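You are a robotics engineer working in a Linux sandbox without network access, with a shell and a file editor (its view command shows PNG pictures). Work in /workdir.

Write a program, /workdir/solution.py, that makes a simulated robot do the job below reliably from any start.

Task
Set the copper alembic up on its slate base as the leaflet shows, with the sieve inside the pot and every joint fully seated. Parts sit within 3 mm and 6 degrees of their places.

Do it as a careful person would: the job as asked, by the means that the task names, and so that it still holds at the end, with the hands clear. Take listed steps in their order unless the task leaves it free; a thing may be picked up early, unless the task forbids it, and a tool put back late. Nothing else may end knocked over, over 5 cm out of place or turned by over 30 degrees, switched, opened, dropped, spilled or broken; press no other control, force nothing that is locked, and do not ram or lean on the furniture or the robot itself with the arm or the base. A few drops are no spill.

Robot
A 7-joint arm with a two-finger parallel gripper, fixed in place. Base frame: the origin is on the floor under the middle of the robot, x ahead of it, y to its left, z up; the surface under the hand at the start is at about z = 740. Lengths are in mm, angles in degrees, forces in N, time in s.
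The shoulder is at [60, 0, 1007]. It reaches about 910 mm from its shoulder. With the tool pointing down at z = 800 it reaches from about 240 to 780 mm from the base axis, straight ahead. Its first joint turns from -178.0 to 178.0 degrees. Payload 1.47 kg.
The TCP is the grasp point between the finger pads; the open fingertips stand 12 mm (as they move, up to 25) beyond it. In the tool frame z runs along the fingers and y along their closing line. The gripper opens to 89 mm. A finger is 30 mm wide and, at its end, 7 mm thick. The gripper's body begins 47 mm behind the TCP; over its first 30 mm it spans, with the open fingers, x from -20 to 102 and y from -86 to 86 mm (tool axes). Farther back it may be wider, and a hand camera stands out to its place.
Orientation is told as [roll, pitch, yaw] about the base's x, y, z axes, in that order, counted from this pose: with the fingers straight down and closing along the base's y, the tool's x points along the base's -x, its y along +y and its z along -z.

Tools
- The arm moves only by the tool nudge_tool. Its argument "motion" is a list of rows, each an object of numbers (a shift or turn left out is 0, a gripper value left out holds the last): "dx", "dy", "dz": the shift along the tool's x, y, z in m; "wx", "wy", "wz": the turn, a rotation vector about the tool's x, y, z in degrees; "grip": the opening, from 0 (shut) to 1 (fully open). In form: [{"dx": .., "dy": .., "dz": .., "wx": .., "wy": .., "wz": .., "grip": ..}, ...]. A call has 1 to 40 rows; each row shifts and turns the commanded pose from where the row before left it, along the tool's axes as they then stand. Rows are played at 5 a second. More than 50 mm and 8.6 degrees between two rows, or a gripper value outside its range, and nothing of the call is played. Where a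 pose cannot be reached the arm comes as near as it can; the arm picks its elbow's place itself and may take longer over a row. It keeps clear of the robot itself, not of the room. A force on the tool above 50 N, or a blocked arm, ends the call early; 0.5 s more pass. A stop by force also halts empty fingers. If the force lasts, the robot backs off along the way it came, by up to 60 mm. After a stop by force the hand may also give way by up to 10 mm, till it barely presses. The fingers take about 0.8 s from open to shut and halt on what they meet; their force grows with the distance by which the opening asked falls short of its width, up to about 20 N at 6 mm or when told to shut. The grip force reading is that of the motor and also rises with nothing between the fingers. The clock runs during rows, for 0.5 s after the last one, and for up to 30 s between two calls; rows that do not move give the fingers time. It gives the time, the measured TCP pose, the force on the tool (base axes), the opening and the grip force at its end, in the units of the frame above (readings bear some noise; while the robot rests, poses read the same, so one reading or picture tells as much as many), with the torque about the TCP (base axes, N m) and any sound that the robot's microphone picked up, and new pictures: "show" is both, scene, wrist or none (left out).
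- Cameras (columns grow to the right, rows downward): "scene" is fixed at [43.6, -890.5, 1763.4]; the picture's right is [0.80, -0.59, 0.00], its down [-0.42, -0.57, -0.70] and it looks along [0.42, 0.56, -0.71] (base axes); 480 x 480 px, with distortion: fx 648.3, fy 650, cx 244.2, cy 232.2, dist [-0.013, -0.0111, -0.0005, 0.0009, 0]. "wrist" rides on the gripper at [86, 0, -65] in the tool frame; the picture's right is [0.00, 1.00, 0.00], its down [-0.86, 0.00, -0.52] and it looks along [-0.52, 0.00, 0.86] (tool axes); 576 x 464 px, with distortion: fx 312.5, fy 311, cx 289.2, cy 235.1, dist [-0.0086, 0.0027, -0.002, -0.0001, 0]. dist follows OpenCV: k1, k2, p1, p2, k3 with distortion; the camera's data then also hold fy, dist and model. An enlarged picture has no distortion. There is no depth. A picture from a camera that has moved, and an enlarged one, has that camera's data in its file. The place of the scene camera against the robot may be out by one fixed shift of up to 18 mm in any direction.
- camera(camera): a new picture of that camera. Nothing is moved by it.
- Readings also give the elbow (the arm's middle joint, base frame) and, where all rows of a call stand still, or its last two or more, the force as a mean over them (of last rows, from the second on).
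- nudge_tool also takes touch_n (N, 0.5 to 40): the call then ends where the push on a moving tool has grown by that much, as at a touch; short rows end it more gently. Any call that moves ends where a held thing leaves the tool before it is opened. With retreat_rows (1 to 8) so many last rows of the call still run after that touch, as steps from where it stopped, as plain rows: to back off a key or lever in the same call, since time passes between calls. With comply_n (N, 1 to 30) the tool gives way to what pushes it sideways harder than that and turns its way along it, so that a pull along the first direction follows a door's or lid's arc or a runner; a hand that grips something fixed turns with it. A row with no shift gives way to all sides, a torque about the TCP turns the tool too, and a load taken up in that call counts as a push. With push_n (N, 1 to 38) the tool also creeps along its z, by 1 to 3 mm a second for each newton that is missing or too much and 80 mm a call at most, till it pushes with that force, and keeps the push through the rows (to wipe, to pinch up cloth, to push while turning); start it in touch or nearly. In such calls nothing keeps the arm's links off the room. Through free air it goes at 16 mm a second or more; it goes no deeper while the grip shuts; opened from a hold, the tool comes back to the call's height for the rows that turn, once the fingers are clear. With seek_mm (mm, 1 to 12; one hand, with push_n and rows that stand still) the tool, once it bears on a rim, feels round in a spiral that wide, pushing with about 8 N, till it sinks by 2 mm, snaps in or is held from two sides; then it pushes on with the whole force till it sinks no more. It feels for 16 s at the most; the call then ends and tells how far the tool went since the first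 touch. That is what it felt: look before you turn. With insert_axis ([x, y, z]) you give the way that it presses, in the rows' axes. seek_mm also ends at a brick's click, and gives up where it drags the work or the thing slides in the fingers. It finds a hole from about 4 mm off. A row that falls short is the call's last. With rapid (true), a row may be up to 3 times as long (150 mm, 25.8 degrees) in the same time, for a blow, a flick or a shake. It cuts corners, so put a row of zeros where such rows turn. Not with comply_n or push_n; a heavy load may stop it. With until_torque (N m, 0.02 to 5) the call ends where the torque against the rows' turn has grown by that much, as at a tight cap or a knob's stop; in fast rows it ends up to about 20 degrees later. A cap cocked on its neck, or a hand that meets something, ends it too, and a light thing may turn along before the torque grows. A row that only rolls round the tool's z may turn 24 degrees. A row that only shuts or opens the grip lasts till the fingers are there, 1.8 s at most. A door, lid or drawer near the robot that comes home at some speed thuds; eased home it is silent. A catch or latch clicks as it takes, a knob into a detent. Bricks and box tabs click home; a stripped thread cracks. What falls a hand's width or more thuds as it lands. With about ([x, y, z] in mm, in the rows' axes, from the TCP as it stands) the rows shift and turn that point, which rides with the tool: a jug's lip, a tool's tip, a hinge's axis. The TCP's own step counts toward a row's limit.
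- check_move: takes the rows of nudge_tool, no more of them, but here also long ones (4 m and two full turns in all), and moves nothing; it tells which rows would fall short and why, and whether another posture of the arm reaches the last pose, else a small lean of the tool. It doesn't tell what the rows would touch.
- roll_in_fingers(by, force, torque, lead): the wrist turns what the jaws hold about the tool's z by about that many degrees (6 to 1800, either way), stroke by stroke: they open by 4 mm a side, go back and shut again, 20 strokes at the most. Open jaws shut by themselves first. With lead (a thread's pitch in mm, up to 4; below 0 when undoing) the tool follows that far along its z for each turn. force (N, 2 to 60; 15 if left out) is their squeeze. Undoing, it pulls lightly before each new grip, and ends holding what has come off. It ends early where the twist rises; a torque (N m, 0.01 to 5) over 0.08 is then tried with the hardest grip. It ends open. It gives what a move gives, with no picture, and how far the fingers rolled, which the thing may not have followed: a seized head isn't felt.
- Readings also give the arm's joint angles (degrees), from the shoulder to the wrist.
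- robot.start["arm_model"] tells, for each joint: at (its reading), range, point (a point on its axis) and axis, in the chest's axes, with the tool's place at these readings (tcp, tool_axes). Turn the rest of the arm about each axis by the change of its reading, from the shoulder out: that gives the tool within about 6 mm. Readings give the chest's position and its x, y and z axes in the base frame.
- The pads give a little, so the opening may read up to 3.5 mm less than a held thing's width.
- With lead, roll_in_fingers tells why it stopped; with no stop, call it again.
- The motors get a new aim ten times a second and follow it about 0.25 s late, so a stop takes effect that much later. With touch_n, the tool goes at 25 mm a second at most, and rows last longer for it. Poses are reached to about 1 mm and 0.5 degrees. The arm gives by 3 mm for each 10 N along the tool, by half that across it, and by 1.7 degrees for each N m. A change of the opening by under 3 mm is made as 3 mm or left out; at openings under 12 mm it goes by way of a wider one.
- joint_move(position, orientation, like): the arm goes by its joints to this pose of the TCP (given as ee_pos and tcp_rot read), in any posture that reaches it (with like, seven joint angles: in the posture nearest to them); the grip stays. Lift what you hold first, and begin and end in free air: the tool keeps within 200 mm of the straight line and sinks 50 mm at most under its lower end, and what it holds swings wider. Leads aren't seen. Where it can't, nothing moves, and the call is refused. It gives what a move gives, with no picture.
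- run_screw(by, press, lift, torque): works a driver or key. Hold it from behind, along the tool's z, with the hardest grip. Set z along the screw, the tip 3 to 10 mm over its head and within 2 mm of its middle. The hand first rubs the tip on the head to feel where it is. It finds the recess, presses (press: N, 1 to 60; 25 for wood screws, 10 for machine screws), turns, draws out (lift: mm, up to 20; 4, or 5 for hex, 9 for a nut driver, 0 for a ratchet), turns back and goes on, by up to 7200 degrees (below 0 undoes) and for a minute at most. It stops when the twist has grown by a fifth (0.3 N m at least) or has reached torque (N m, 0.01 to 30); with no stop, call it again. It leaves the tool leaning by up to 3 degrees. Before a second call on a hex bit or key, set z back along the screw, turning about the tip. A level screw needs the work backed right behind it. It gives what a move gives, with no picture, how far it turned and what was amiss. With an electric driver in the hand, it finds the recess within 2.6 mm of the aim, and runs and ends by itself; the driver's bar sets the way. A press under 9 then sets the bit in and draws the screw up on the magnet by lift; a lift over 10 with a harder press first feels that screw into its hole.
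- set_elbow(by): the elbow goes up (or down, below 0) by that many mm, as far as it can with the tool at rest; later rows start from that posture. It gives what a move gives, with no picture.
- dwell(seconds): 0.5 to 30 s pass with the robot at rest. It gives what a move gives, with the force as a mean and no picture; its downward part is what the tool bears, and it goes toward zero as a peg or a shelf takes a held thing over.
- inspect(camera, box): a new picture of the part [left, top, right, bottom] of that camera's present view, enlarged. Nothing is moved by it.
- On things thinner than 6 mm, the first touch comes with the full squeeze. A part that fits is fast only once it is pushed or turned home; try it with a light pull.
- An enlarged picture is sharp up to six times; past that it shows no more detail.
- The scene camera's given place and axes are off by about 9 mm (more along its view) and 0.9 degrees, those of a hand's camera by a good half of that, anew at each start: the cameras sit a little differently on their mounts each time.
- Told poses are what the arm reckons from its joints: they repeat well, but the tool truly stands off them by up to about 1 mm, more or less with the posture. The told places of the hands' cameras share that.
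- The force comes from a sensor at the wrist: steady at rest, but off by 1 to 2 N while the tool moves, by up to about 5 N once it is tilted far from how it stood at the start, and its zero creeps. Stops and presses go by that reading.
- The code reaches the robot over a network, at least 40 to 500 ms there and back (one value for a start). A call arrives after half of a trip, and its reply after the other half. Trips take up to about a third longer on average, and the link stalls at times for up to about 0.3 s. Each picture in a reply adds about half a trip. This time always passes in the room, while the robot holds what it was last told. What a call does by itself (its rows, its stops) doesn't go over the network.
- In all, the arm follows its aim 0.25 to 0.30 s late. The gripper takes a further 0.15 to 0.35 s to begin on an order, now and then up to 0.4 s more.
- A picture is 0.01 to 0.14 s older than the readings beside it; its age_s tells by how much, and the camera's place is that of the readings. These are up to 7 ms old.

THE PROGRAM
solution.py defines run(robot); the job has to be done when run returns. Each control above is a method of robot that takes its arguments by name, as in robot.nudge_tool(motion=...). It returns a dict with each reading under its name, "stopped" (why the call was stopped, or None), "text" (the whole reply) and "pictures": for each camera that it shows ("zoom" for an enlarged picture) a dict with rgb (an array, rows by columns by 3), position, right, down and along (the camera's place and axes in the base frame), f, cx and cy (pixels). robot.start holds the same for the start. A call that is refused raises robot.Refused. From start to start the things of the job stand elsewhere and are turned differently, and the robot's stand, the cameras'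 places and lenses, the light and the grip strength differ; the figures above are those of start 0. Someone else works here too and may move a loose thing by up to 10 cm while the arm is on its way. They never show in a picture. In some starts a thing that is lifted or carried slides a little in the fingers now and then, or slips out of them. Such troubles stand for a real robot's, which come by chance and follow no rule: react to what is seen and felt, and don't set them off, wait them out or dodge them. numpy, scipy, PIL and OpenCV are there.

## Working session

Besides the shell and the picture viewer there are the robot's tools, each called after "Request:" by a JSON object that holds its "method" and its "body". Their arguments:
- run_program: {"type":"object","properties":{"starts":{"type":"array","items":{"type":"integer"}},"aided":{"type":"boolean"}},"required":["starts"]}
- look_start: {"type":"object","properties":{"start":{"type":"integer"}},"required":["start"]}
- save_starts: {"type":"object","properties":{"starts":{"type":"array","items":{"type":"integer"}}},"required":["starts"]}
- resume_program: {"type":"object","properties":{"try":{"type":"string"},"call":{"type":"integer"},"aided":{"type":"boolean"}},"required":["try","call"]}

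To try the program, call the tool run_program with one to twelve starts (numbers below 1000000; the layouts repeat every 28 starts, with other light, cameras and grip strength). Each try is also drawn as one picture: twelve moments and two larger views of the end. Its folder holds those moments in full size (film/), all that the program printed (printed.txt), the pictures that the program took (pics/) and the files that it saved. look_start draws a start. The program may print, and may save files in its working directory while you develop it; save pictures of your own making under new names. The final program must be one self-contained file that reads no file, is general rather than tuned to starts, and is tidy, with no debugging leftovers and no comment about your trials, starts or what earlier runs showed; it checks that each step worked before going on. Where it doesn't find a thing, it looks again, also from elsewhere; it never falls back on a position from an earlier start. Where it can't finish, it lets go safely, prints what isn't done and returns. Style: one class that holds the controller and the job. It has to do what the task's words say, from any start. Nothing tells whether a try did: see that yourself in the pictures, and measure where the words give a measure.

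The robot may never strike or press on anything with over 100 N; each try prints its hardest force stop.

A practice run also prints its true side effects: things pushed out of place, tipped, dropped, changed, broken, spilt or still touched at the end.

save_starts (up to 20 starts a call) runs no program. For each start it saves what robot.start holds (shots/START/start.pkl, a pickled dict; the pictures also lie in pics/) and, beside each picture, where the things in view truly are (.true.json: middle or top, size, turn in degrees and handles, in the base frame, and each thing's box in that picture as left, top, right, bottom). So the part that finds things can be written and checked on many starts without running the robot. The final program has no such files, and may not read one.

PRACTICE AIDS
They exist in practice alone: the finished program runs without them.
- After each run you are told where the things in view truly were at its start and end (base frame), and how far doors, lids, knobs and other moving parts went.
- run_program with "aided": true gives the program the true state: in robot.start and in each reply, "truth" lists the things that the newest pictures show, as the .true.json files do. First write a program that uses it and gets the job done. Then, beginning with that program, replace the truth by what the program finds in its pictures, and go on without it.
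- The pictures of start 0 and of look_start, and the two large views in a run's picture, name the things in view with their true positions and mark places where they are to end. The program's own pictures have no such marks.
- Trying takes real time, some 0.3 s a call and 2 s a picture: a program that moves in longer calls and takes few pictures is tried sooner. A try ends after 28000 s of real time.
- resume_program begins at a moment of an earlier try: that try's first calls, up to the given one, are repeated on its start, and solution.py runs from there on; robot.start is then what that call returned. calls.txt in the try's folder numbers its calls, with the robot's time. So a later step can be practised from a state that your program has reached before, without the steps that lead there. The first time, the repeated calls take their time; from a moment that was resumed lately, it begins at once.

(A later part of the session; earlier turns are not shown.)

```bash
cd /workdir && wc -l core.py dev_tail.py && sed -n 1,420p core.py
```

```text
 1233 core.py
   81 dev_tail.py
 1314 total
"""Sets the copper alembic up on its slate base, in the order of the leaflet.

Every part is found by laying its known outline over pictures of the hand camera, whose mount is
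first measured on the slate. Lengths are in mm, angles in degrees, poses are 4 x 4 matrices.
"""
import functools
import itertools
from types import SimpleNamespace as Record

import cv2
import numpy as np
from numpy.linalg import inv, norm
from scipy import ndimage
from scipy.spatial import ConvexHull, cKDTree
from scipy.spatial.transform import Rotation

UP = np.array([0.0, 0.0, 1.0])
TOOL_DOWN = np.diag([-1.0, 1.0, -1.0, 1.0])
FULL_OPENING = 88.9
TABLE_HEIGHT = 740.0
GAPE = 14.0  # how much wider than a part the fingers open
LIFT = 45.0  # how far a part is lifted straight up
TIGHT = 12.0  # with less room than this round the hand, a part is first moved elsewhere
SEEN = 0.3  # with this share of its edges in an enlarged picture, a thing is there
CELL = 3.0  # the grid on which things are searched for
PITCHES = (0, 12, -12, 24, -24, 36, -36, 48, -48, 60, -60, 75, -75, 90, -90, 102, -102)


# ---------------------------------------------------------------- geometry

def frame(place=(0, 0, 0), turn=(0, 0, 0)):
    """The pose with this origin and rotation vector."""
    pose = np.eye(4)
    pose[:3, :3] = Rotation.from_rotvec(np.array(turn, float), degrees=True).as_matrix()
    pose[:3, 3] = place
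    return pose


def spin(angle):
    return frame(turn=(0, 0, angle))


def tilt(pitch, roll=0):
    return frame(turn=(roll, pitch, 0))


def raised(pose, height):
    return frame(UP * height) @ pose


def mapped(pose, points):
    return np.asarray(points, float) @ pose[:3, :3].T + pose[:3, 3]


def turn_of(pose):
    return Rotation.from_matrix(pose[..., :3, :3]).as_rotvec(degrees=True)


def bearing(vector):
    return np.degrees(np.arctan2(vector[..., 1], vector[..., 0]))


def lean(pose):
    return np.degrees(np.arccos(np.clip(pose[2, 2], -1, 1)))


def unit(vectors):
    return vectors / np.maximum(norm(vectors, axis=-1, keepdims=True), 1e-9)


def circle(radius, height, count=10, x=0.0):
    angle = np.arange(count) * 2 * np.pi / count
    return np.c_[x + radius * np.cos(angle), radius * np.sin(angle), np.full(count, height)]


def lattice(box, step):
    """Points that fill the box (x0, x1, y0, y1, z0, z1) at about this spacing."""
    axes = [np.linspace(a, b, int(np.ceil((b - a) / step)) + 1) for a, b in zip(box[::2], box[1::2])]
    return np.stack(np.meshgrid(*axes), -1).reshape(-1, 3)


def box_distance(points, box):
    beyond = np.maximum(np.array(box[::2]) - points, points - np.array(box[1::2]))
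    return norm(np.maximum(beyond, 0), axis=-1) + np.minimum(beyond.max(-1), 0)


# ---------------------------------------------------------------- shapes

def lathe(section, x=0.0):
    """A round body from its closed (radius, height) section: up the outside, down the inside."""
    corner = np.array(section, float)
    side = np.roll(corner, -1, 0) - corner
    normal = unit(np.c_[side[:, 1], -side[:, 0]])
    walls = [np.r_[a + d * (k + 0.5) / n, m]
             for a, d, m in zip(corner, side, normal) if abs(m[0]) > 0.3 and a[0] > 0
             for n in [round(norm(d) / 2)] for k in range(n)]
    solid = np.zeros((520, 200), np.uint8)
    cv2.fillPoly(solid, [np.round((corner + [0, 5]) * 64).astype(np.int32)], 1, shift=4)
    return Record(origin=np.array([x, 0, 0]), corner=corner, normal=normal,
                  walls=np.reshape(walls, (-1, 4)), solid=cv2.erode(solid, np.ones((5, 5), np.uint8)))


def rectangle(x0, x1, y0, y1, z):
    corners = [(x0, y0, z), (x1, y0, z), (x1, y1, z), (x0, y1, z)]
    return list(zip(corners, corners[1:] + corners[:1]))


def shape(lathes=(), tube=None, lines=(), boxes=(), colours=(), **facts):
    """A thing's model: round bodies, a bent tube, straight edges, blocks and coloured spots."""
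    skin = [lattice(box, 8) for box in boxes]
    for body in lathes:
        rings = np.r_[body.corner, body.walls[::3, :2]]
        skin += [circle(r, z, max(3, int(r)), body.origin[0]) for r, z in rings]
    if tube:
        skin += [tube[0][::2] + tube[1] * offset for offset in np.r_[np.eye(3), -np.eye(3)]]
    skin = np.vstack(skin)
    skin = skin[np.unique(np.round(skin / 5), axis=0, return_index=True)[1]]
    bounds = np.c_[skin.min(0), skin.max(0)].ravel()
    return Record(lathes=lathes, tube=tube, lines=np.array(lines, float), colours=colours, skin=skin,
                  bounds=bounds, middle=(bounds[::2] + bounds[1::2]) / 2, height=bounds[5], **facts)


def lathe_outline(body, eye):
    """Points and tangents of the creases and silhouettes that face the eye."""
    points, tangents = [], []
    for (r, z), after, before in zip(body.corner, body.normal, np.roll(body.normal, 1, 0)):
        if r > 0:
            ring = circle(r, z, int(np.clip(4 * r, 24, 96)))
            out = ring[:, :2] / r
            reach = out @ eye[:2] - r
            front = [n[0] * reach + n[1] * (eye[2] - z) > 0 for n in (before, after)]
            keep = (front[0] != front[1]) | (front[0] & (before @ after < 0.8))
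            points.append(ring[keep])
            tangents.append(np.c_[-out[:, 1], out[:, 0], 0 * reach][keep])
    r, z, nr, nz = body.walls.T
    cosine = (nr * r + nz * (z - eye[2])) / (nr * max(norm(eye[:2]), 1e-6))
    keep = np.abs(cosine) < 0.95
    for side in (1, -1):
        angle = np.arctan2(eye[1], eye[0]) + side * np.arccos(cosine[keep])
        out = np.c_[np.cos(angle), np.sin(angle)]
        points.append(np.c_[r[keep, None] * out, z[keep]])
        tangents.append(np.c_[-nz[keep, None] * out, nr[keep]])
    return np.vstack(points), np.vstack(tangents)


def hidden(model, points, eye):
    """Which of the points the model hides from the eye."""
    ray = unit(eye - points)
    found = np.zeros(len(points), bool)
    for body in model.lathes:
        path = (points - body.origin)[:, None] + ray[:, None] * np.arange(0.5, 120, 0.9)[:, None]
        column = np.minimum(np.hypot(path[..., 0], path[..., 1]) * 4 + 0.5, 199).astype(int)
        row = np.clip((path[..., 2] + 5) * 4 + 0.5, 0, 519).astype(int)
        found |= body.solid[row, column].any(1)
    if model.tube:
        offset = model.tube[0] - points[:, None]
        ahead = np.einsum("ijk,ik->ij", offset, ray)
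        found |= ((ahead > -1) & ((offset ** 2).sum(2) - ahead ** 2 < (0.85 * model.tube[1]) ** 2)).any(1)
    return found


def outline(model, eye):
    """Points and tangents of all the edges of a model that the eye sees, in the model's frame."""
    pieces = []
    for body in model.lathes:
        points, tangents = lathe_outline(body, eye - body.origin)
        pieces.append((points + body.origin, tangents))
    if model.tube:
        line, radius = model.tube
        along = unit(np.gradient(line, axis=0))
        across = unit(np.cross(along, eye - line))
        pieces += [(line + side * radius * across, along) for side in (1, -1)]
    for a, b in model.lines:
        share = np.linspace(0.05, 0.95, int(norm(b - a) / 4))[:, None]
        pieces.append((a + share * (b - a), unit(b - a) + 0 * share))
    points, tangents = (np.vstack(column) for column in zip(*pieces))
    keep = ~hidden(model, points, eye)
    return points[keep], tangents[keep]


def coil_line():
    turns = np.arange(0.2, 4.5, 0.022)
    angle = 2 * np.pi * turns + np.radians(160)
    return np.c_[20.2 * np.cos(angle), 20.2 * np.sin(angle), 38 + 10.5 * turns]


def neck_line():
    share = np.linspace(0.08, 1, 100)[:, None]
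    weights = np.array([1, 3, 3, 1]) * share ** np.arange(4) * (1 - share) ** np.arange(4)[::-1]
    return weights @ [(-65, 0, 58.6), (-39.1, 0, 106), (65, 0, 55.9), (65, 0, 16)]


def ring(inner, outer, x):
    return lathe([(inner, 14), (outer, 14), (outer, 20), (inner, 20)], x)


HEAT, COOL = -65.0, 65.0
LEAFLET_SLOPE = frame(turn=(61.5, 0, 0))

# The slate's frame: x from the HEAT ring to the COOL ring, y away from the labels, z = 0 on the table.
FIXTURES = {
    "slate": shape(
        [ring(17.7, 25.8, HEAT), ring(15.7, 23.8, COOL)], lines=rectangle(-120, 120, -55, 55, 13.8),
        boxes=[(-120, 120, -55, 55, 14, 14)],
        colours=[("red", lattice((-80, -50, -48, -40, 14, 14), 15)),
                 ("blue", lattice((50, 80, -48, -40, 14, 14), 15)),
                 ("brass", np.r_[circle(22, 22, 6, HEAT), circle(20, 22, 6, COOL)])]),
    "rest": shape(
        [lathe([(2.8, 24), (4, 24), (4, 30), (2.8, 30)], -40), lathe([(4.2, 24), (6, 24), (6, 30), (4.2, 30)], 35)],
        lines=rectangle(-85, 85, -25, 85, 30), boxes=[(-85, 85, -25, 85, 30, 30), (-85, -45, 40, 80, 30, 72)],
        colours=[("wood", lattice((-80, 80, -20, 80, 30, 30), 27)), ("copper", neck_line()[::12] + (0, 60, 21))]),
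    "jar": shape(
        [lathe([(0, 0), (21, 0), (21, 30), (22.5, 30), (22.5, 40), (0, 40)])],
        colours=[("pale", circle(15, 40)), ("other", circle(17, 9)), ("edge", circle(22, 40, 16))]),
    "leaflet": shape(
        lines=mapped(LEAFLET_SLOPE, rectangle(-210, 210, 4, 300, 0) + rectangle(57, 195, 20, 84, 0)),
        boxes=[(-210, 210, y, y, 1.85 * y, 1.85 * y) for y in range(0, 144, 4)],
        colours=[("dark", mapped(LEAFLET_SLOPE, lattice((63, 189, 79, 79, 0, 0), 21))),
                 ("dark", mapped(LEAFLET_SLOPE, lattice((112, 140, 27, 41, 0, 0), 14))),
                 ("copper", mapped(LEAFLET_SLOPE, np.r_[circle(17, 0, 8, 88), circle(9, 0, 4, 163)] + (0, 52, 0))),
                 ("copper", mapped(LEAFLET_SLOPE, [(-42, 50, 0), (-42, 72, 0), (-9, 53, 0)]))]),
}

# grips: how far down the fingers reach and the part's width there, the first being the one to fit it by;
# on: what bears it; seat: its origin in the slate's frame once it is home; depth: how far its joint is slid in.
PARTS = {
    "burner": shape(
        [lathe([(0, 0), (16, 0), (17, 1), (17, 19.5), (14, 23.5), (8, 25), (8, 30.6), (3, 32), (3, 34),
                (1.7, 34), (1.7, 37), (0, 37)])],
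        colours=[("blue", circle(12, 15)), ("brass", circle(5, 31.5, 6)), ("edge", circle(16, 20))],
        grips=[(10.5, 34)], on=["slate"], seat=(HEAT, 0, 14), depth=8),
    "receiver": shape(
        [lathe([(0, 0), (14, 0), (15, 1), (15, 24), (10.4, 31.5), (10.4, 38), (11, 38.5), (11, 40), (9.1, 40),
                (9.1, 31.5), (13.5, 23.5), (13.5, 2), (0, 2)])],
        colours=[("amber", circle(8, 12)), ("edge", circle(10, 39))],
        grips=[(11, 30)], on=["slate"], seat=(COOL, 0, 14), depth=8),
    "stove": shape(
        [lathe([(26.5, 0), (29.5, 0), (29.5, 10), (26.5, 10)]),
         lathe([(22.2, 44), (29.5, 44), (29.5, 52), (23.9, 52), (22.2, 50.3)])],
        colours=[("dark", circle(25.5, 51, 16)), ("edge", np.r_[circle(29.5, 51, 16), circle(21, 51)])],
        grips=[(32, 59)], on=["slate"], seat=(HEAT, 0, 14), depth=37),
    "stand": shape(
        [lathe([(24.5, 0), (27.5, 0), (27.5, 10), (24.5, 10)]),
         lathe([(20.2, 58), (27.5, 58), (27.5, 66), (21.9, 66), (20.2, 64.3)])],
        colours=[("brass", circle(24, 65, 16)), ("edge", np.r_[circle(27.5, 65, 16), circle(20, 65)])],
        grips=[(46, 55)], on=["slate"], seat=(COOL, 0, 14), depth=40),
    "pot": shape(
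        [lathe([(0, 0), (21.5, 0), (21.5, 6), (27, 7), (33.3, 11.5), (38.8, 18.5), (41, 26), (40.7, 31), (39.4, 36.5),
                (36.4, 42), (31.3, 47.7), (24.2, 52.5), (24.2, 68), (22.7, 68), (21.2, 66.5), (21.2, 50), (0, 50)])],
        colours=[("copper", np.r_[circle(36, 38), circle(28, 49)]), ("edge", np.r_[circle(40.5, 29), circle(23, 68)])],
        grips=[(54, 48.5)], on=["stove"], seat=(HEAT, 0, 59.3), depth=6),
    "bucket": shape(
        [lathe([(4.2, 0), (19, 0), (19, 6), (29.3, 6), (29.4, 72), (27, 72), (27, 9), (7.3, 9),
                (4.2, 6)])],
        colours=[("copper", np.r_[circle(25, 68), circle(22, 30)]), ("edge", circle(28.5, 72, 16))],
        grips=[(44, 59)], on=["stand"], seat=(COOL, 0, 73.3), depth=6),
    "sieve": shape(
        [lathe([(0, 0), (20.5, 0), (20.5, 2), (2.5, 2), (2.5, 20), (7, 20), (7, 31), (6, 32), (0, 32)])],
        colours=[("dotted", circle(14, 2)), ("edge", np.r_[circle(20, 2), circle(7, 32, 6)])],
        grips=[(21, 14)], on=["pot"], seat=(HEAT, 0, 112), depth=18),
    "coil": shape(
        [lathe([(0, 0), (2.5, 0), (3.9, 2), (3.9, 26), (11, 26), (11, 29.5), (0, 29.5)]),
         lathe([(0, 95), (5, 95), (9, 98), (9, 112), (7.4, 112), (5.8, 110.4), (5.8, 101), (0, 101)])],
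        tube=(coil_line(), 2.8),
        colours=[("copper", lattice((-12, 12, -12, 12, 45, 80), 24)),
                 ("brass", lattice((-3, 3, -3, 3, 101, 109), 8)), ("brass", lattice((0, 0, 0, 0, 6, 28), 7))],
        grips=[(98, 18), (47, 46), (-6, 7.8)], on=["bucket"], seat=(COOL, 0, 57), depth=89),
    "column": shape(
        [lathe([(18, 0), (20.5, 0), (20.5, 10), (24.2, 10), (24.2, 46), (22.7, 46), (21.2, 44.5),
                (21.2, 12), (18, 12)])],
        colours=[("copper", circle(21, 40, 16)), ("edge", circle(23.5, 46, 16))],
        grips=[(20, 48.5)], on=["pot"], seat=(HEAT, 0, 117.3), depth=25),
    "dome": shape(
        [lathe([(0, 0), (20.5, 0), (20.5, 10), (24, 10), (27.3, 14), (29.3, 19), (29.6, 23), (28.3, 27.8), (24.8, 32.7),
                (18.7, 37.2), (12.2, 41.2), (9.1, 45), (9.1, 58), (7.2, 58), (5.7, 56.3), (5.7, 30), (0, 30)])],
        colours=[("copper", np.r_[circle(25, 29), circle(15, 39)]), ("edge", np.r_[circle(29, 23), circle(7, 58, 6)])],
        grips=[(45.5, 18.2)], on=["column"], seat=(HEAT, 0, 153.3), depth=10),
    "neck": shape(
        [lathe([(0, 42), (5, 42), (5, 52), (8.5, 52), (8.5, 58), (7, 58), (7, 85), (4.7, 85), (3.2, 83.5),
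                (3.2, 60), (0, 60)], HEAT),
         lathe([(0, 0), (5, 0), (5, 10), (8.5, 10), (8.5, 16), (0, 16)], COOL)],
        tube=(neck_line(), 5.0), colours=[("copper", neck_line()[::8])],
        grips=[(60, 10)], on=["dome", "coil"], seat=(0, 0, 159.3), depth=9),
    "thermometer": shape(
        [lathe([(0, 0), (1.5, 0), (2.5, 2), (2.5, 19), (6, 19), (6, 23), (16, 23), (17, 24), (17, 33.3),
                (15, 33.7), (15, 34), (0, 34)])],
        colours=[("white", circle(11, 34)), ("edge", circle(15.5, 34)), ("pale", circle(13, 9))],
        grips=[(23.5, 34)], on=["neck"], seat=(HEAT, 0, 225.3), depth=19),
}
STEPS = [("burner", "receiver"), ("stove", "stand"), ("pot", "bucket"), ("sieve", "coil"), ("column",), ("dome",),
         ("neck",), ("thermometer",)]
MODELS = {**FIXTURES, **PARTS}
IN_REST = {"neck": frame((0, 60, 20)), "thermometer": frame((-40, 0, 13)), "coil": frame((35, 0, 4))}
ANGULAR = ("slate", "rest", "leaflet", "neck")
WORK_AREA = (-570, 420, -240, 360)


def attitudes(name):
    """The ways in which a thing can stand or lie on the table, as poses over the origin."""
    model, turns = MODELS[name], [(0, 0, 0)]
    if name == "neck":
        turns = [(90, 0, 0), (-90, 0, 0)]
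    elif name == "coil":
        turns = [(0, 90, 0)]
    elif name in PARTS:
        section = np.vstack([body.corner for body in model.lathes])
        hull = ConvexHull(np.r_[section, section * (-1, 1)])
        for ends, (out, up, _) in zip(hull.points[hull.simplices], hull.equations):
            if out >= 0 and up > -0.7 and norm(ends[1] - ends[0]) > 15:
                turns.append((0, np.degrees(np.arccos(-up)), 0))
    poses = []
    for turn in turns:
        pose = frame(turn=turn) @ frame(-model.middle * (1, 1, name in PARTS))
        pose = raised(pose, -mapped(pose, model.skin)[:, 2].min() * (name in PARTS))
        round_from_above = name not in ANGULAR and abs(pose[2, 2]) > 0.99
        poses += [spin(yaw) @ pose for yaw in range(0, 360, 360 if round_from_above else 10 if name in PARTS else 3)]
    return poses


def likelihood(name, pose):
    """A part is more likely to stand than to lie."""
    return 1.0 if lean(pose) < 20 or name in ("coil", "neck") else 0.85


def alike(name, first, second):
    """Whether two poses of a thing are near enough for a fit to lead from one to the other."""
    change, middle = inv(first) @ second, MODELS[name].middle
    turn = norm(turn_of(change)) if name in ANGULAR else lean(change)
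    return turn < 35 and norm(mapped(change, middle) - middle) < 15


def fingertip(opening):
    """How far the fingertips stand beyond the TCP: they swing on links."""
    return np.sqrt(55 ** 2 - (opening / 2 - 9) ** 2) - 30


def hold(height, width, yaw, pitch):
    """A grip, with the tool's pose in the part's frame. A positive pitch leans the camera upward."""
    side = 1 if pitch >= 0 else -1
    corner = frame((side * np.interp(abs(pitch), (0, 45, 90), (15, 0, -9)), 0, height), (0, pitch, 0))
    return Record(tool=spin(yaw) @ corner @ TOOL_DOWN @ frame((15 * side, 0, -fingertip(width))), width=width)


def mouth(bearer, name):
    """Where a part goes into its bearer, in the bearer's frame."""
    if bearer == "rest":
        return IN_REST[name][:3, 3] * (1, 1, 0) + 30 * UP
    return np.array([PARTS[name].seat[0] * (bearer in ("slate", "neck")), 0, MODELS[bearer].height])


def bearers(name):
    """Everything that a part stands on once it is home."""
    return [below for first in getattr(MODELS[name], "on", ()) for below in (first, *bearers(first))]


def hand_boxes(opening):
    """The hand in the tool frame: the two fingers first, then knuckles, body and camera."""
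    tip, half = fingertip(opening), opening / 2
    links = [(half, half + 8, tip - 14, tip), (half, half + 15, tip - 42, tip - 14),
             (half - 2, half + 28, tip - 62, tip - 42), (half - 2, max(half + 42, 62), -82, tip - 60)]
    fingers = [(-15, 15, *sorted((side * a, side * b)), c, d) for a, b, c, d in links for side in (1, -1)]
    return fingers + [(-24, 24, -56, 56, -80, -47), (-38, 38, -56, 56, -150, -80), (68, 104, -18, 18, -90, -47),
                      (30, 80, -8, 8, -130, -75), (-64, -30, -20, 20, -125, -75)]


# ---------------------------------------------------------------- pictures

def camera_frame(picture):
    pose = frame(picture["position"])
    axes = np.array([picture["right"], picture["down"], picture["along"]]).T
    pose[:3, :3] = Rotation.from_matrix(axes).as_matrix()
    return pose


def lens_of(picture):
    return Record(focal=picture["f"], centre=np.array([picture["cx"], picture["cy"]]),
                  size=np.array(picture["rgb"].shape[1::-1]))


def pixels(view, local):
    return view.centre + view.focal * local[..., :2] / np.maximum(local[..., 2:], 1.0)


def read_at(image, where):
    """The image's values at these pixels, zero outside."""
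    column, row = np.round(np.moveaxis(where, -1, 0)).astype(int)
    inside = (column >= 0) & (row >= 0) & (column < image.shape[1]) & (row < image.shape[0])
    return image[row * inside, column * inside] * inside


def colour_steps(view, where, normals, offsets, directions):
    """How much the colour changes in the directions, at these offsets along each normal."""
    def sample(shift):
        spots = where[:, None] + normals[:, None] * offsets[:, None] + shift * directions[:, None]
        return cv2.remap(view.image, spots.astype(np.float32), None, cv2.INTER_LINEAR,
                         borderMode=cv2.BORDER_REPLICATE)
    return norm(sample(0.75) - sample(-0.75), axis=2)


def commonest_colour(views):
    return np.median(np.vstack([view.image[view.clear > 0][::20] for view in views]), axis=0)


def edge_match(view, where, normals, tolerance):
    """For each spot, how well a sharp edge runs just through it and just across its normal (0 to 1)."""
    offsets = np.linspace(-3, 3, 19) * tolerance
    across = colour_steps(view, where, normals, offsets, normals)
    along = colour_steps(view, where, normals, offsets[6:13], normals[:, ::-1] * (1, -1))
    near = across[:, 6:13]
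    aligned = (near ** 2 / (near ** 2 + 12 * along ** 2 + 0.06 ** 2)).max(1)
    return aligned * (near.max(1) / (across.max(1) + 1e-6)) ** 5


def ramp(value, low, high):
    return np.clip((value - low) / (high - low), 0, 1)


def colour_maps(view, table_colour):
    """How much each pixel looks like each material, judged against the colour of the table."""
    tint = view.image - table_colour
```

```bash
cd /workdir && sed -n 420,820p core.py
```

```text
    tint = view.image - table_colour
    light, warm, yellow = tint.mean(2), tint[..., 0] - tint[..., 1], tint[..., 1] - tint[..., 2]
    grey = ramp(np.hypot(warm, yellow), 0.25, 0.12)
    table = grey * ramp(light, -0.5, -0.35) * ramp(light, 0.28, 0.18)
    specks = cv2.morphologyEx(light, cv2.MORPH_BLACKHAT, np.ones((7, 7), np.uint8))
    steps = cv2.morphologyEx(view.image, cv2.MORPH_GRADIENT, np.ones((3, 3), np.uint8))
    maps = {"copper": ramp(warm, 0.12, 0.28) * ramp(warm - 0.6 * yellow, -0.05, 0.08),
            "brass": ramp(yellow, 0.15, 0.35) * ramp(0.6 * yellow - warm, -0.05, 0.08),
            "wood": ramp(yellow, 0.1, 0.2) * ramp(warm, 0.04, 0.12), "amber": ramp(yellow - warm, 0.03, 0.15),
            "red": ramp(warm - yellow, 0.15, 0.35), "blue": ramp(-yellow, 0.06, 0.2),
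            "dark": grey * ramp(light, -0.25, -0.5), "white": grey * ramp(light, 0.1, 0.3),
            "pale": grey * ramp(light, -0.6, -0.35), "table": table, "other": 1 - table,
            "dotted": grey * ramp(cv2.blur(specks, (7, 7)), 0.01, 0.05), "edge": ramp(norm(steps, axis=2), 0.08, 0.3)}
    return {material: np.float32(shown * view.clear) for material, shown in maps.items()}


# ---------------------------------------------------------------- the job

class AlembicBuilder:
    """Moves the arm, finds the parts and puts the still together."""

    def __init__(self, robot):
        self.robot = robot
        self.held = self.held_width = self.in_hand = self.seen_in_hand = None
        start = robot.start
        self.note(start)
        self.aim = self.tool
        arm, chest = start["arm_model"], frame(start["chest position"])
        chest[:3, :3] = np.array(start["chest axes"]).T
        self.pivots = mapped(chest, arm["point"])
        self.axles = unit(np.array(arm["axis"]) @ chest[:3, :3].T)
        self.zero_angles, self.zero_tool = np.array(arm["at"]), self.tool
        self.limits = np.array(arm["range"]) + [12, -12]
        self.limits[3] = 28, 165
        self.lens = lens_of(start["pictures"]["wrist"])
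        self.mount = inv(self.tool) @ camera_frame(start["pictures"]["wrist"])
        self.skew = np.eye(4)
        self.table = TABLE_HEIGHT
        self.table_colour = None
        self.places, self.last_seen = {}, {}
        self.clutter = np.zeros((1, 3))
        self.done = []
        self.random = np.random.default_rng(0)

    # ------------------------------------------------------------ arm model

    def forward(self, angles):
        """Tool poses, joint points and joint axes for rows of joint angles."""
        link = np.tile(np.eye(4), (len(angles), 1, 1))
        points, axes = [], []
        for pivot, axle, change in zip(self.pivots, self.axles, (angles - self.zero_angles).T):
            points.append(link[:, :3, :3] @ pivot + link[:, :3, 3])
            axes.append(link[:, :3, :3] @ axle)
            joint = np.tile(np.eye(4), (len(angles), 1, 1))
            joint[:, :3, :3] = Rotation.from_rotvec(np.outer(change, axle), degrees=True).as_matrix()
            joint[:, :3, 3] = pivot - joint[:, :3, :3] @ pivot
            link = link @ joint
        return link @ self.zero_tool, np.stack(points, 1), np.stack(axes, 1)

    def postures(self, goals, near=None):
        """Joint angles for tool poses, elbow up or near the given ones, and which poses they reach."""
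        goals = np.array(goals)
        if near is None:
            angles = np.tile([0.0, 20, 0, 100, 0, 50, 0], (len(goals), 1))
            angles[:, 0] = bearing(goals[:, :3, 3] - 150 * goals[:, :3, 2] - self.pivots[0])
            angles[:, 6] = (angles[:, 0] - bearing(goals[:, :3, 1]) + 90) % 360 - 180
        else:
            angles = np.broadcast_to(near, (len(goals), 7))
        low, high = self.limits.T
        for step in range(32):
            angles = np.clip(angles, low, high)
            tool, points, axes = self.forward(angles)
            miss = np.c_[(goals - tool)[:, :3, 3] / 5, turn_of(goals @ inv(tool))]
            jacobian = np.concatenate([np.radians(np.cross(axes, tool[:, None, :3, 3] - points)) / 5, axes], 2)
            pull = -0.4 * angles * [0, 0, 1, 0, 0.3, 0, 0] * (near is None and step < 22)
            free = np.ones_like(angles)
            for _ in range(2):
                part = jacobian * free[..., None]
                rest = miss - np.einsum("nj,njk->nk", pull, part)
                push = np.linalg.solve(part.transpose(0, 2, 1) @ part + 1e-3 * np.eye(6), rest[..., None])
                change = pull * free + (part @ push)[..., 0]
                free = free * ~(((angles <= low) & (change < 0)) | ((angles >= high) & (change > 0)))
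            angles = angles + change / np.maximum(1, np.abs(change).max(1, keepdims=True) / 25)
        apart = norm(points[:, 5, :2] - self.pivots[0, :2], axis=1)
        return angles, (norm(miss, axis=1) < 0.15) & (apart > 190) & (points[:, 3, 2] > self.pivots[0, 2] + 40)

    def obstacles(self, but=()):
        clouds = [mapped(pose, MODELS[name].skin) for name, pose in self.places.items() if name not in but]
        return np.vstack(clouds + [self.clutter])

    def clearances(self, angles, opening, cloud, laden=False):
        """For each posture, the room round the hand, the arm and, if laden, the part in the hand."""
        boxes = hand_boxes(opening)
        corners = np.vstack([lattice(box, 1e3) for box in boxes[2:]])
        gains = np.r_[2.5, 2.5, 1.5, 1.5, np.ones(len(boxes) - 4)]
        room, tree = [], laden and cKDTree(cloud)
        for tool, point, axis in zip(*self.forward(angles)):
            local = mapped(inv(tool), cloud)
            local = local[norm(local, axis=1) < 260]
            gaps = [box_distance(local, box).min(initial=200) * gain for box, gain in zip(boxes, gains)]
            gaps.append(2 * (mapped(tool, corners)[:, 2].min() - self.table))
            if laden:
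                load = mapped(tool @ self.in_hand, PARTS[self.held].skin)
                gaps += [tree.query(load, distance_upper_bound=80)[0].min(), load[:, 2].min() - self.table]
            flange, wrist = mapped(tool, [(0, 0, -150), (0, 0, -250)])
            bulge = point[5] - 70 * axis[5]
            for a, b, radius in ((flange, wrist, 42), (wrist, point[5], 45), (point[5] + 20 * axis[5], bulge, 45),
                                 (bulge, (point[5] + point[3]) / 2 - 40 * axis[5], 48), (point[5], point[3], 55)):
                share = np.clip((cloud - a) @ (b - a) / ((b - a) @ (b - a)), 0, 1)
                gaps.append(min(norm(cloud - a - share[:, None] * (b - a), axis=1).min(), min(a[2], b[2]) - self.table) - radius)
            room.append(min(gaps))
        return np.array(room)

    def choose(self, options, opening, cloud, laden=False, wanted=30):
        """The best of the options (cost, tool poses, tag) by its cost, reach and room, or None."""
        if not options:
            return None
        cost = np.array([option[0] for option in options], float)
        stages, able = [], True
        for poses in zip(*(option[1] for option in options)):
            angles, reached = self.postures(poses, stages[-1] if stages else None)
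            stages.append(angles)
            able = able & reached
        stages = np.stack(stages, 1)
        cost += (np.abs(stages[:, 0] - self.angles) @ [0, 0, 0, 0, 0, 0, 0.02]
                 + (np.abs(stages) @ [0, 0, 0.1, 0, 0.04, 0, 0]).max(1)
                 + (np.maximum(np.abs(stages[..., 6]) - 135, 0) * 0.2
                    + np.maximum(45 - stages[..., 3], 0) * 0.6
                    + np.maximum(15 - np.abs(stages[..., 5]), 0) * 0.4).max(1))
        best = None
        for index in np.argsort(cost):
            if able[index] and (best is None or cost[index] < best.cost):
                room = self.clearances(stages[index], opening, cloud, laden).min()
                total = cost[index] + 0.08 * max(wanted - room, 0) ** 2
                if room > 2 and (best is None or total < best.cost):
                    best = Record(cost=total, poses=options[index][1], tag=options[index][2],
                                  angles=stages[index], room=room)
        return best

    # ------------------------------------------------------------ moving

    def note(self, reply):
        self.tool = frame(reply["ee_pos"]) @ frame(
            turn=Rotation.from_euler("xyz", reply["tcp_rot"], degrees=True).as_rotvec(degrees=True)) @ TOOL_DOWN
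        self.angles, self.force = np.array(reply["joint angles"]), np.array(reply["force"])
        self.opening, self.stopped = reply["grip_width"], reply["stopped"]
        if self.held and (self.opening < self.held_width - 5.5 or "left the tool" in (self.stopped or "")):
            self.last_seen[self.held], self.held = self.tool[:3, 3], None

    def play(self, poses, lag=5.0, **options):
        """Takes the tool through the poses, a row each. False if that ended early."""
        for first in range(0, len(poses), 40):
            rows = []
            for pose in poses[first:first + 40]:
                step = inv(self.aim) @ pose
                rows.append(dict(zip(("dx", "dy", "dz", "wx", "wy", "wz"),
                                     np.r_[step[:3, 3] / 1000, turn_of(step)].tolist())))
                self.aim = pose
            self.note(self.robot.nudge_tool(motion=rows, **options))
            miss = inv(self.aim) @ self.tool
            if self.stopped or norm(miss[:3, 3]) > lag or norm(turn_of(miss)) > 0.4 * lag:
                self.aim = self.tool
                return False
        return True

    def slide(self, goal, pace=15.0, **options):
        """A straight move at that many mm a row."""
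        step = inv(self.aim) @ goal
        count = int(max(norm(step[:3, 3]) / pace, norm(turn_of(step)) / 4) + 1)
        shares = np.arange(1, count + 1) / count
        if "touch_n" not in options:
            shares = np.r_[shares[0] / 3, shares[:-1], 1 - 0.3 / count, 1, 1]
        return self.play([self.aim @ frame(step[:3, 3] * s, turn_of(step) * s) for s in shares], **options)

    def settle(self, goal):
        """Corrects the aim until the tool reads the goal."""
        for _ in range(3):
            miss = inv(self.tool) @ goal
            if norm(miss[:3, 3]) < 0.7 and norm(turn_of(miss)) < 0.4:
                return
            self.play([self.aim @ frame(0.7 * miss[:3, 3], 0.7 * turn_of(miss))] * 2)
            self.aim = goal

    def grip(self, opening):
        self.note(self.robot.nudge_tool(motion=[{"grip": float(np.clip(opening / FULL_OPENING, 0, 1))}]))
        self.note(self.robot.dwell(seconds=0.5))

    def route(self, target):
        """Postures from here to the target: straight if there is room, else over the things."""
        cloud, laden = self.obstacles(), self.held is not None
        ends = np.array([self.angles, target])
        needed = min(30, 0.8 * self.clearances(ends, self.opening, cloud, laden).min())
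        best = (-np.inf, ends)
        for rise in (0, 50, 100, 150, 200, 260, 320):
            corners = [ends[0]]
            tools = self.forward(ends)[0]
            level = tools[:, 2, 3].min() + rise
            for tool, angles in zip(tools, ends):
                if tool[2, 3] < level - 1:
                    inward = unit((self.pivots[0] - tool[:3, 3]) * [1, 1, 0])
                    lifted = [frame(inward * pull + UP * (level - tool[2, 3])) @ tool for pull in (0, 30, 60, 100, 150, -50)]
                    found, reached = self.postures(lifted, angles)
                    corners += list(found[reached][:1])
            corners = np.array(corners + [ends[1]])
            path = np.vstack([np.linspace(a, b, int(np.abs(b - a)[:6].max() / 2.5 + abs(b - a)[6] / 15) + 2)
                              for a, b in zip(corners, corners[1:])])
            room = self.clearances(path, self.opening, cloud, laden).min()
            if room > best[0]:
                best = room, corners
            if room >= needed:
                break
        return best

    def travel(self, goal, target):
        """Brings the tool to the goal and the arm into the target posture, clear of everything."""
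        room, corners = self.route(target)
        if room < 1:
            return False
        for a, b in zip(corners, corners[1:]):
            probe = self.forward(np.linspace(a, b, 21))[0]
            steps = inv(probe[:-1]) @ probe[1:]
            count = int(max(norm(steps[:, :3, 3], axis=1).max() / 1.4, norm(turn_of(steps), axis=1).max() / 0.26)) + 3
            shares = np.r_[0, np.cumsum(np.minimum(np.minimum(np.arange(count), np.arange(count)[::-1]) + 1, 3))]
            shares = shares[1:] / shares[-1]
            poses = self.forward(a + shares[:, None] * (b - a))[0]
            if not self.play(poses, lag=12) and (self.stopped or not self.swing(poses[-1], b)):
                return False
        if np.abs(self.angles - target).max() > 15 and not self.swing(goal, target):
            return False
        return self.slide(goal)

    def swing(self, goal, target):
        """Goes to the goal by the joints."""
        orientation = Rotation.from_matrix((goal @ TOOL_DOWN)[:3, :3]).as_euler("xyz", degrees=True)
        try:
            self.note(self.robot.joint_move(position=goal[:3, 3].tolist(), orientation=orientation.tolist(),
                                            like=target.tolist()))
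        except self.robot.Refused:
            return False
        self.aim = self.tool if self.stopped else goal
        return not self.stopped

    # ------------------------------------------------------------ seeing

    def view_from(self, tool, lens):
        """What a camera with this lens would have in sight: where the fingers and their load hide things."""
        view = Record(told=tool @ self.mount, focal=lens.focal, centre=lens.centre,
                      clear=np.pad(np.ones(lens.size[::-1] - 8, np.float32), 4),
                      load=self.held and (self.held, tool @ self.in_hand))
        for box in hand_boxes(self.opening)[:6]:
            corners = pixels(view, mapped(inv(self.mount @ self.skew), lattice(box, 1e3)))
            cv2.fillConvexPoly(view.clear, cv2.convexHull(corners.astype(np.int32)), 0)
        return view

    def snap(self, points=None, margin=8.0):
        """A picture by the hand camera, enlarged round the points if some are given."""
        low, high = np.zeros(2), self.lens.size
        if points is not None:
            local = mapped(inv(self.tool @ self.mount @ self.skew), points)
            spots = pixels(self.lens, local)
            half = np.ptp(spots, axis=0) / 2 + margin * self.lens.focal / local[:, 2].mean()
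            half = self.lens.size / 2 * np.clip((2 * half / self.lens.size).max(), 0.2, 1)
            middle = np.clip((spots.min(0) + spots.max(0)) / 2, half, self.lens.size - half)
            low, high = middle - half, middle + half
        box = [int(round(value)) for value in (*low, *high)]
        picture = self.robot.inspect(camera="wrist", box=box)["pictures"]["zoom"]
        view = self.view_from(self.tool, lens_of(picture))
        view.told = camera_frame(picture)
        view.image = cv2.GaussianBlur(np.log(picture["rgb"].astype(np.float32) + 25), (0, 0), 1.0)
        return view

    def go_to_best(self, options, wanted=30):
        """Takes the tool to the best of the (cost, pose) options."""
        plan = self.choose([(cost, [pose], None) for cost, pose in options], self.opening, self.obstacles(),
                           self.held is not None, wanted)
        return plan is not None and self.travel(plan.poses[0], plan.angles[0])

    def aimed(self, point, distance, turn):
        """The tool pose, turned so from pointing down, that has the point in front of the camera."""
        sight = mapped(self.mount @ self.skew, (0, -0.1 * distance, distance))
        return frame(point) @ turn @ TOOL_DOWN @ frame(-sight)

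    def look_down(self, point, distance):
        """A whole picture of the point from as nearly straight above as the arm allows."""
        options = [(0.5 * abs(pitch - 26) + 0.2 * more, self.aimed(point, distance + more, spin(yaw) @ tilt(pitch)))
                   for yaw, pitch, more in itertools.product(range(0, 360, 20), (-15, 0, 13, 26, 40, 55), (0, 90))]
        return [self.snap()] if self.go_to_best(options, wanted=45) else []

    def look_closely(self, name, spot, tool):
        """Takes the tool, turned as given, to where the camera looks down on a spot of a thing unhindered."""
        back = unit(-(tool @ self.mount)[:3, 2] * (1, 1, 0))
        camera = (tool @ self.mount @ self.skew)[:3, 3]
        sights = []
        for behind, aside, above in itertools.product((-10, 25, 60, 120), (0, -30, 30, -65, 65), (130, 170, 220)):
            shift = behind * back + aside * np.cross(UP, back) + above * UP
            pose = frame(spot + shift - camera) @ tool
            shown = self.edges_in(name, self.places[name], self.view_from(pose, self.lens))[0]
            sights.append(((norm(shown - spot, axis=1) < 45).sum(), 0.2 * np.hypot(behind, aside) + 0.1 * above, pose))
        most = max(count for count, _, _ in sights)
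        return self.go_to_best([(cost - 60 * count / most, pose) for count, cost, pose in sights if count > 0.4 * most])

    def edges_in(self, name, pose, view):
        """The edges of a thing that show in a view: places, pixels, normals and the image's pull on them."""
        camera = view.told @ self.skew
        points, tangents = outline(MODELS[name], mapped(inv(pose), camera[:3, 3]))
        points, tangents = mapped(pose, points), tangents @ pose[:3, :3].T
        keep = read_at(view.clear, pixels(view, mapped(inv(camera), points))) > 0
        for other, place in [*self.places.items(), *([view.load] if view.load else [])]:
            if other != name and other in PARTS and norm(place[:3, 3] - pose[:3, 3]) < 200:
                keep[keep] = ~hidden(PARTS[other], mapped(inv(place), points[keep]), mapped(inv(place), camera[:3, 3]))
        points, tangents = points[keep], tangents[keep]
        local = mapped(inv(camera), points)
        where = pixels(view, local)
        along = unit(pixels(view, mapped(inv(camera), points + 0.1 * tangents)) - where)
        normals = np.c_[along[:, 1], -along[:, 0]]
        slope = np.c_[normals, -(normals * local[:, :2]).sum(1) / local[:, 2]] * view.focal / local[:, 2:]
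        return points, where, normals, slope @ camera[:3, :3].T

    def fit(self, name, pose, views, slack, about=None, reach=4.0, mount_slack=(0,) * 6):
        """Moves a pose till the thing's edges lie on the pictures' edges; gives it and how well they do.

        slack tells how far the pose may be out, as shifts and turns in the frame `about`; mount_slack
        tells the same of the camera's mount, which is then corrected too.
        """
        about = frame(pose[:3, 3]) if about is None else about
        spread = np.r_[slack, mount_slack].astype(float)
        free, total = spread > 0, np.zeros(12)
        offsets = np.linspace(-2, 2, 41)
        for level in (1, 0.5, 0.25, 0.12, 0, 0):
            rows, strength = [], []
            for view in views:
                points, where, normals, slope = self.edges_in(name, pose, view)
                if len(points) < 10:
                    continue
                width = max(level * reach * norm(slope, axis=1).mean(), 2.0)
                blocks = []
                for sign, hinge in ((1, about), (-1, view.told @ self.skew)):
                    pull = sign * slope @ hinge[:3, :3] / width
                    blocks += [pull, np.radians(np.cross(mapped(inv(hinge), points), pull))]
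                rows.append(np.hstack(blocks)[:, free])
                fine = int(width / 8) + 1
                power = colour_steps(view, where, normals, np.linspace(-2, 2, 40 * fine + 1) * width, normals) ** 2
                strength.append(ndimage.maximum_filter1d(power / (power + 0.15 ** 2), fine, axis=1)[:, ::fine])
            if not rows:
                return pose, 0.0
            rows, strength = np.vstack(rows), np.vstack(strength)
            prior, drift = np.diag(spread[free] ** -2.0), total[free]
            scatter = np.linalg.cholesky(inv(rows.T @ rows / len(rows) * 2 * free.sum() + prior))
            guesses = np.r_[np.zeros((1, free.sum())), self.random.normal(size=(1500 if level else 0, free.sum())) @ scatter.T]
            cells = np.clip(guesses @ rows.T * 10 + 20.5, 0, 40).astype(int)
            merit = ndimage.gaussian_filter1d(strength, 1.0, axis=1)[np.arange(len(rows)), cells].mean(1)
            change = guesses[np.argmax(merit - 0.004 * (((guesses + drift) / spread[free]) ** 2).sum(1))]
            for _ in range(12):
                share = strength ** 2 * np.exp(-0.5 * ((offsets - (rows @ change)[:, None]) / (0.25 if level else 0.5)) ** 2)
                mass = share.sum(1) + 1e-9
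                weighted = rows.T * (mass / (mass + 1.0)) * 0.5
                change = np.linalg.solve(weighted @ rows + prior, weighted @ (share @ offsets / mass) - prior @ drift)
            step = np.zeros(12)
            step[free] = change
            total += step
            move = about @ frame(step[:3], step[3:6]) @ inv(about)
            pose, about, self.skew = move @ pose, move @ about, self.skew @ frame(step[6:9], step[9:])
        return pose, self.support(name, pose, views)

    def support(self, name, pose, views):
        """The share of a thing's edges that the views bear out."""
        matches = [np.zeros(10)]
        for view in views:
            _, where, normals, slope = self.edges_in(name, pose, view)
            if len(where):
                matches.append(edge_match(view, where, normals, max(0.55, 0.3 * norm(slope, axis=1).mean())))
        return np.concatenate(matches).mean()

    # ------------------------------------------------------------ finding

    def ground(self, origin, area):
        """A grid of points over the area (x0, x1, y0, y1), on the table or on what stands flat there."""
        grid = np.meshgrid(np.arange(*area[:2], CELL), np.arange(*area[2:], CELL), 0)
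        points = mapped(origin, np.concatenate(grid, -1))
        for name, height in (("slate", 14), ("rest", 30)):
            if name in self.places:
                local = mapped(inv(self.places[name]), points)
                points[box_distance(local[..., :2], MODELS[name].bounds[:4]) < 0, 2] += height
        return points

    def colour_layers(self, views, ground):
        """Gives layer(material, level): how well the views agree on a material that many cells over the ground."""
        maps = [colour_maps(view, self.table_colour) for view in views]

        @functools.cache
        def sight(level):
            spots = [pixels(view, mapped(inv(view.told @ self.skew), ground + UP * CELL * level)) for view in views]
            spots = [cv2.convertMaps(where.astype(np.float32), None, cv2.CV_16SC2) for where in spots]
            return spots, sum(cv2.remap(view.clear, *where, cv2.INTER_LINEAR) for view, where in zip(views, spots))

        @functools.cache
        def layer(material, level):
            spots, count = sight(level)
            total = sum(cv2.remap(shown[material], *where, cv2.INTER_LINEAR) for shown, where in zip(maps, spots))
            return total / (count + np.float32(0.5))
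        return layer
```

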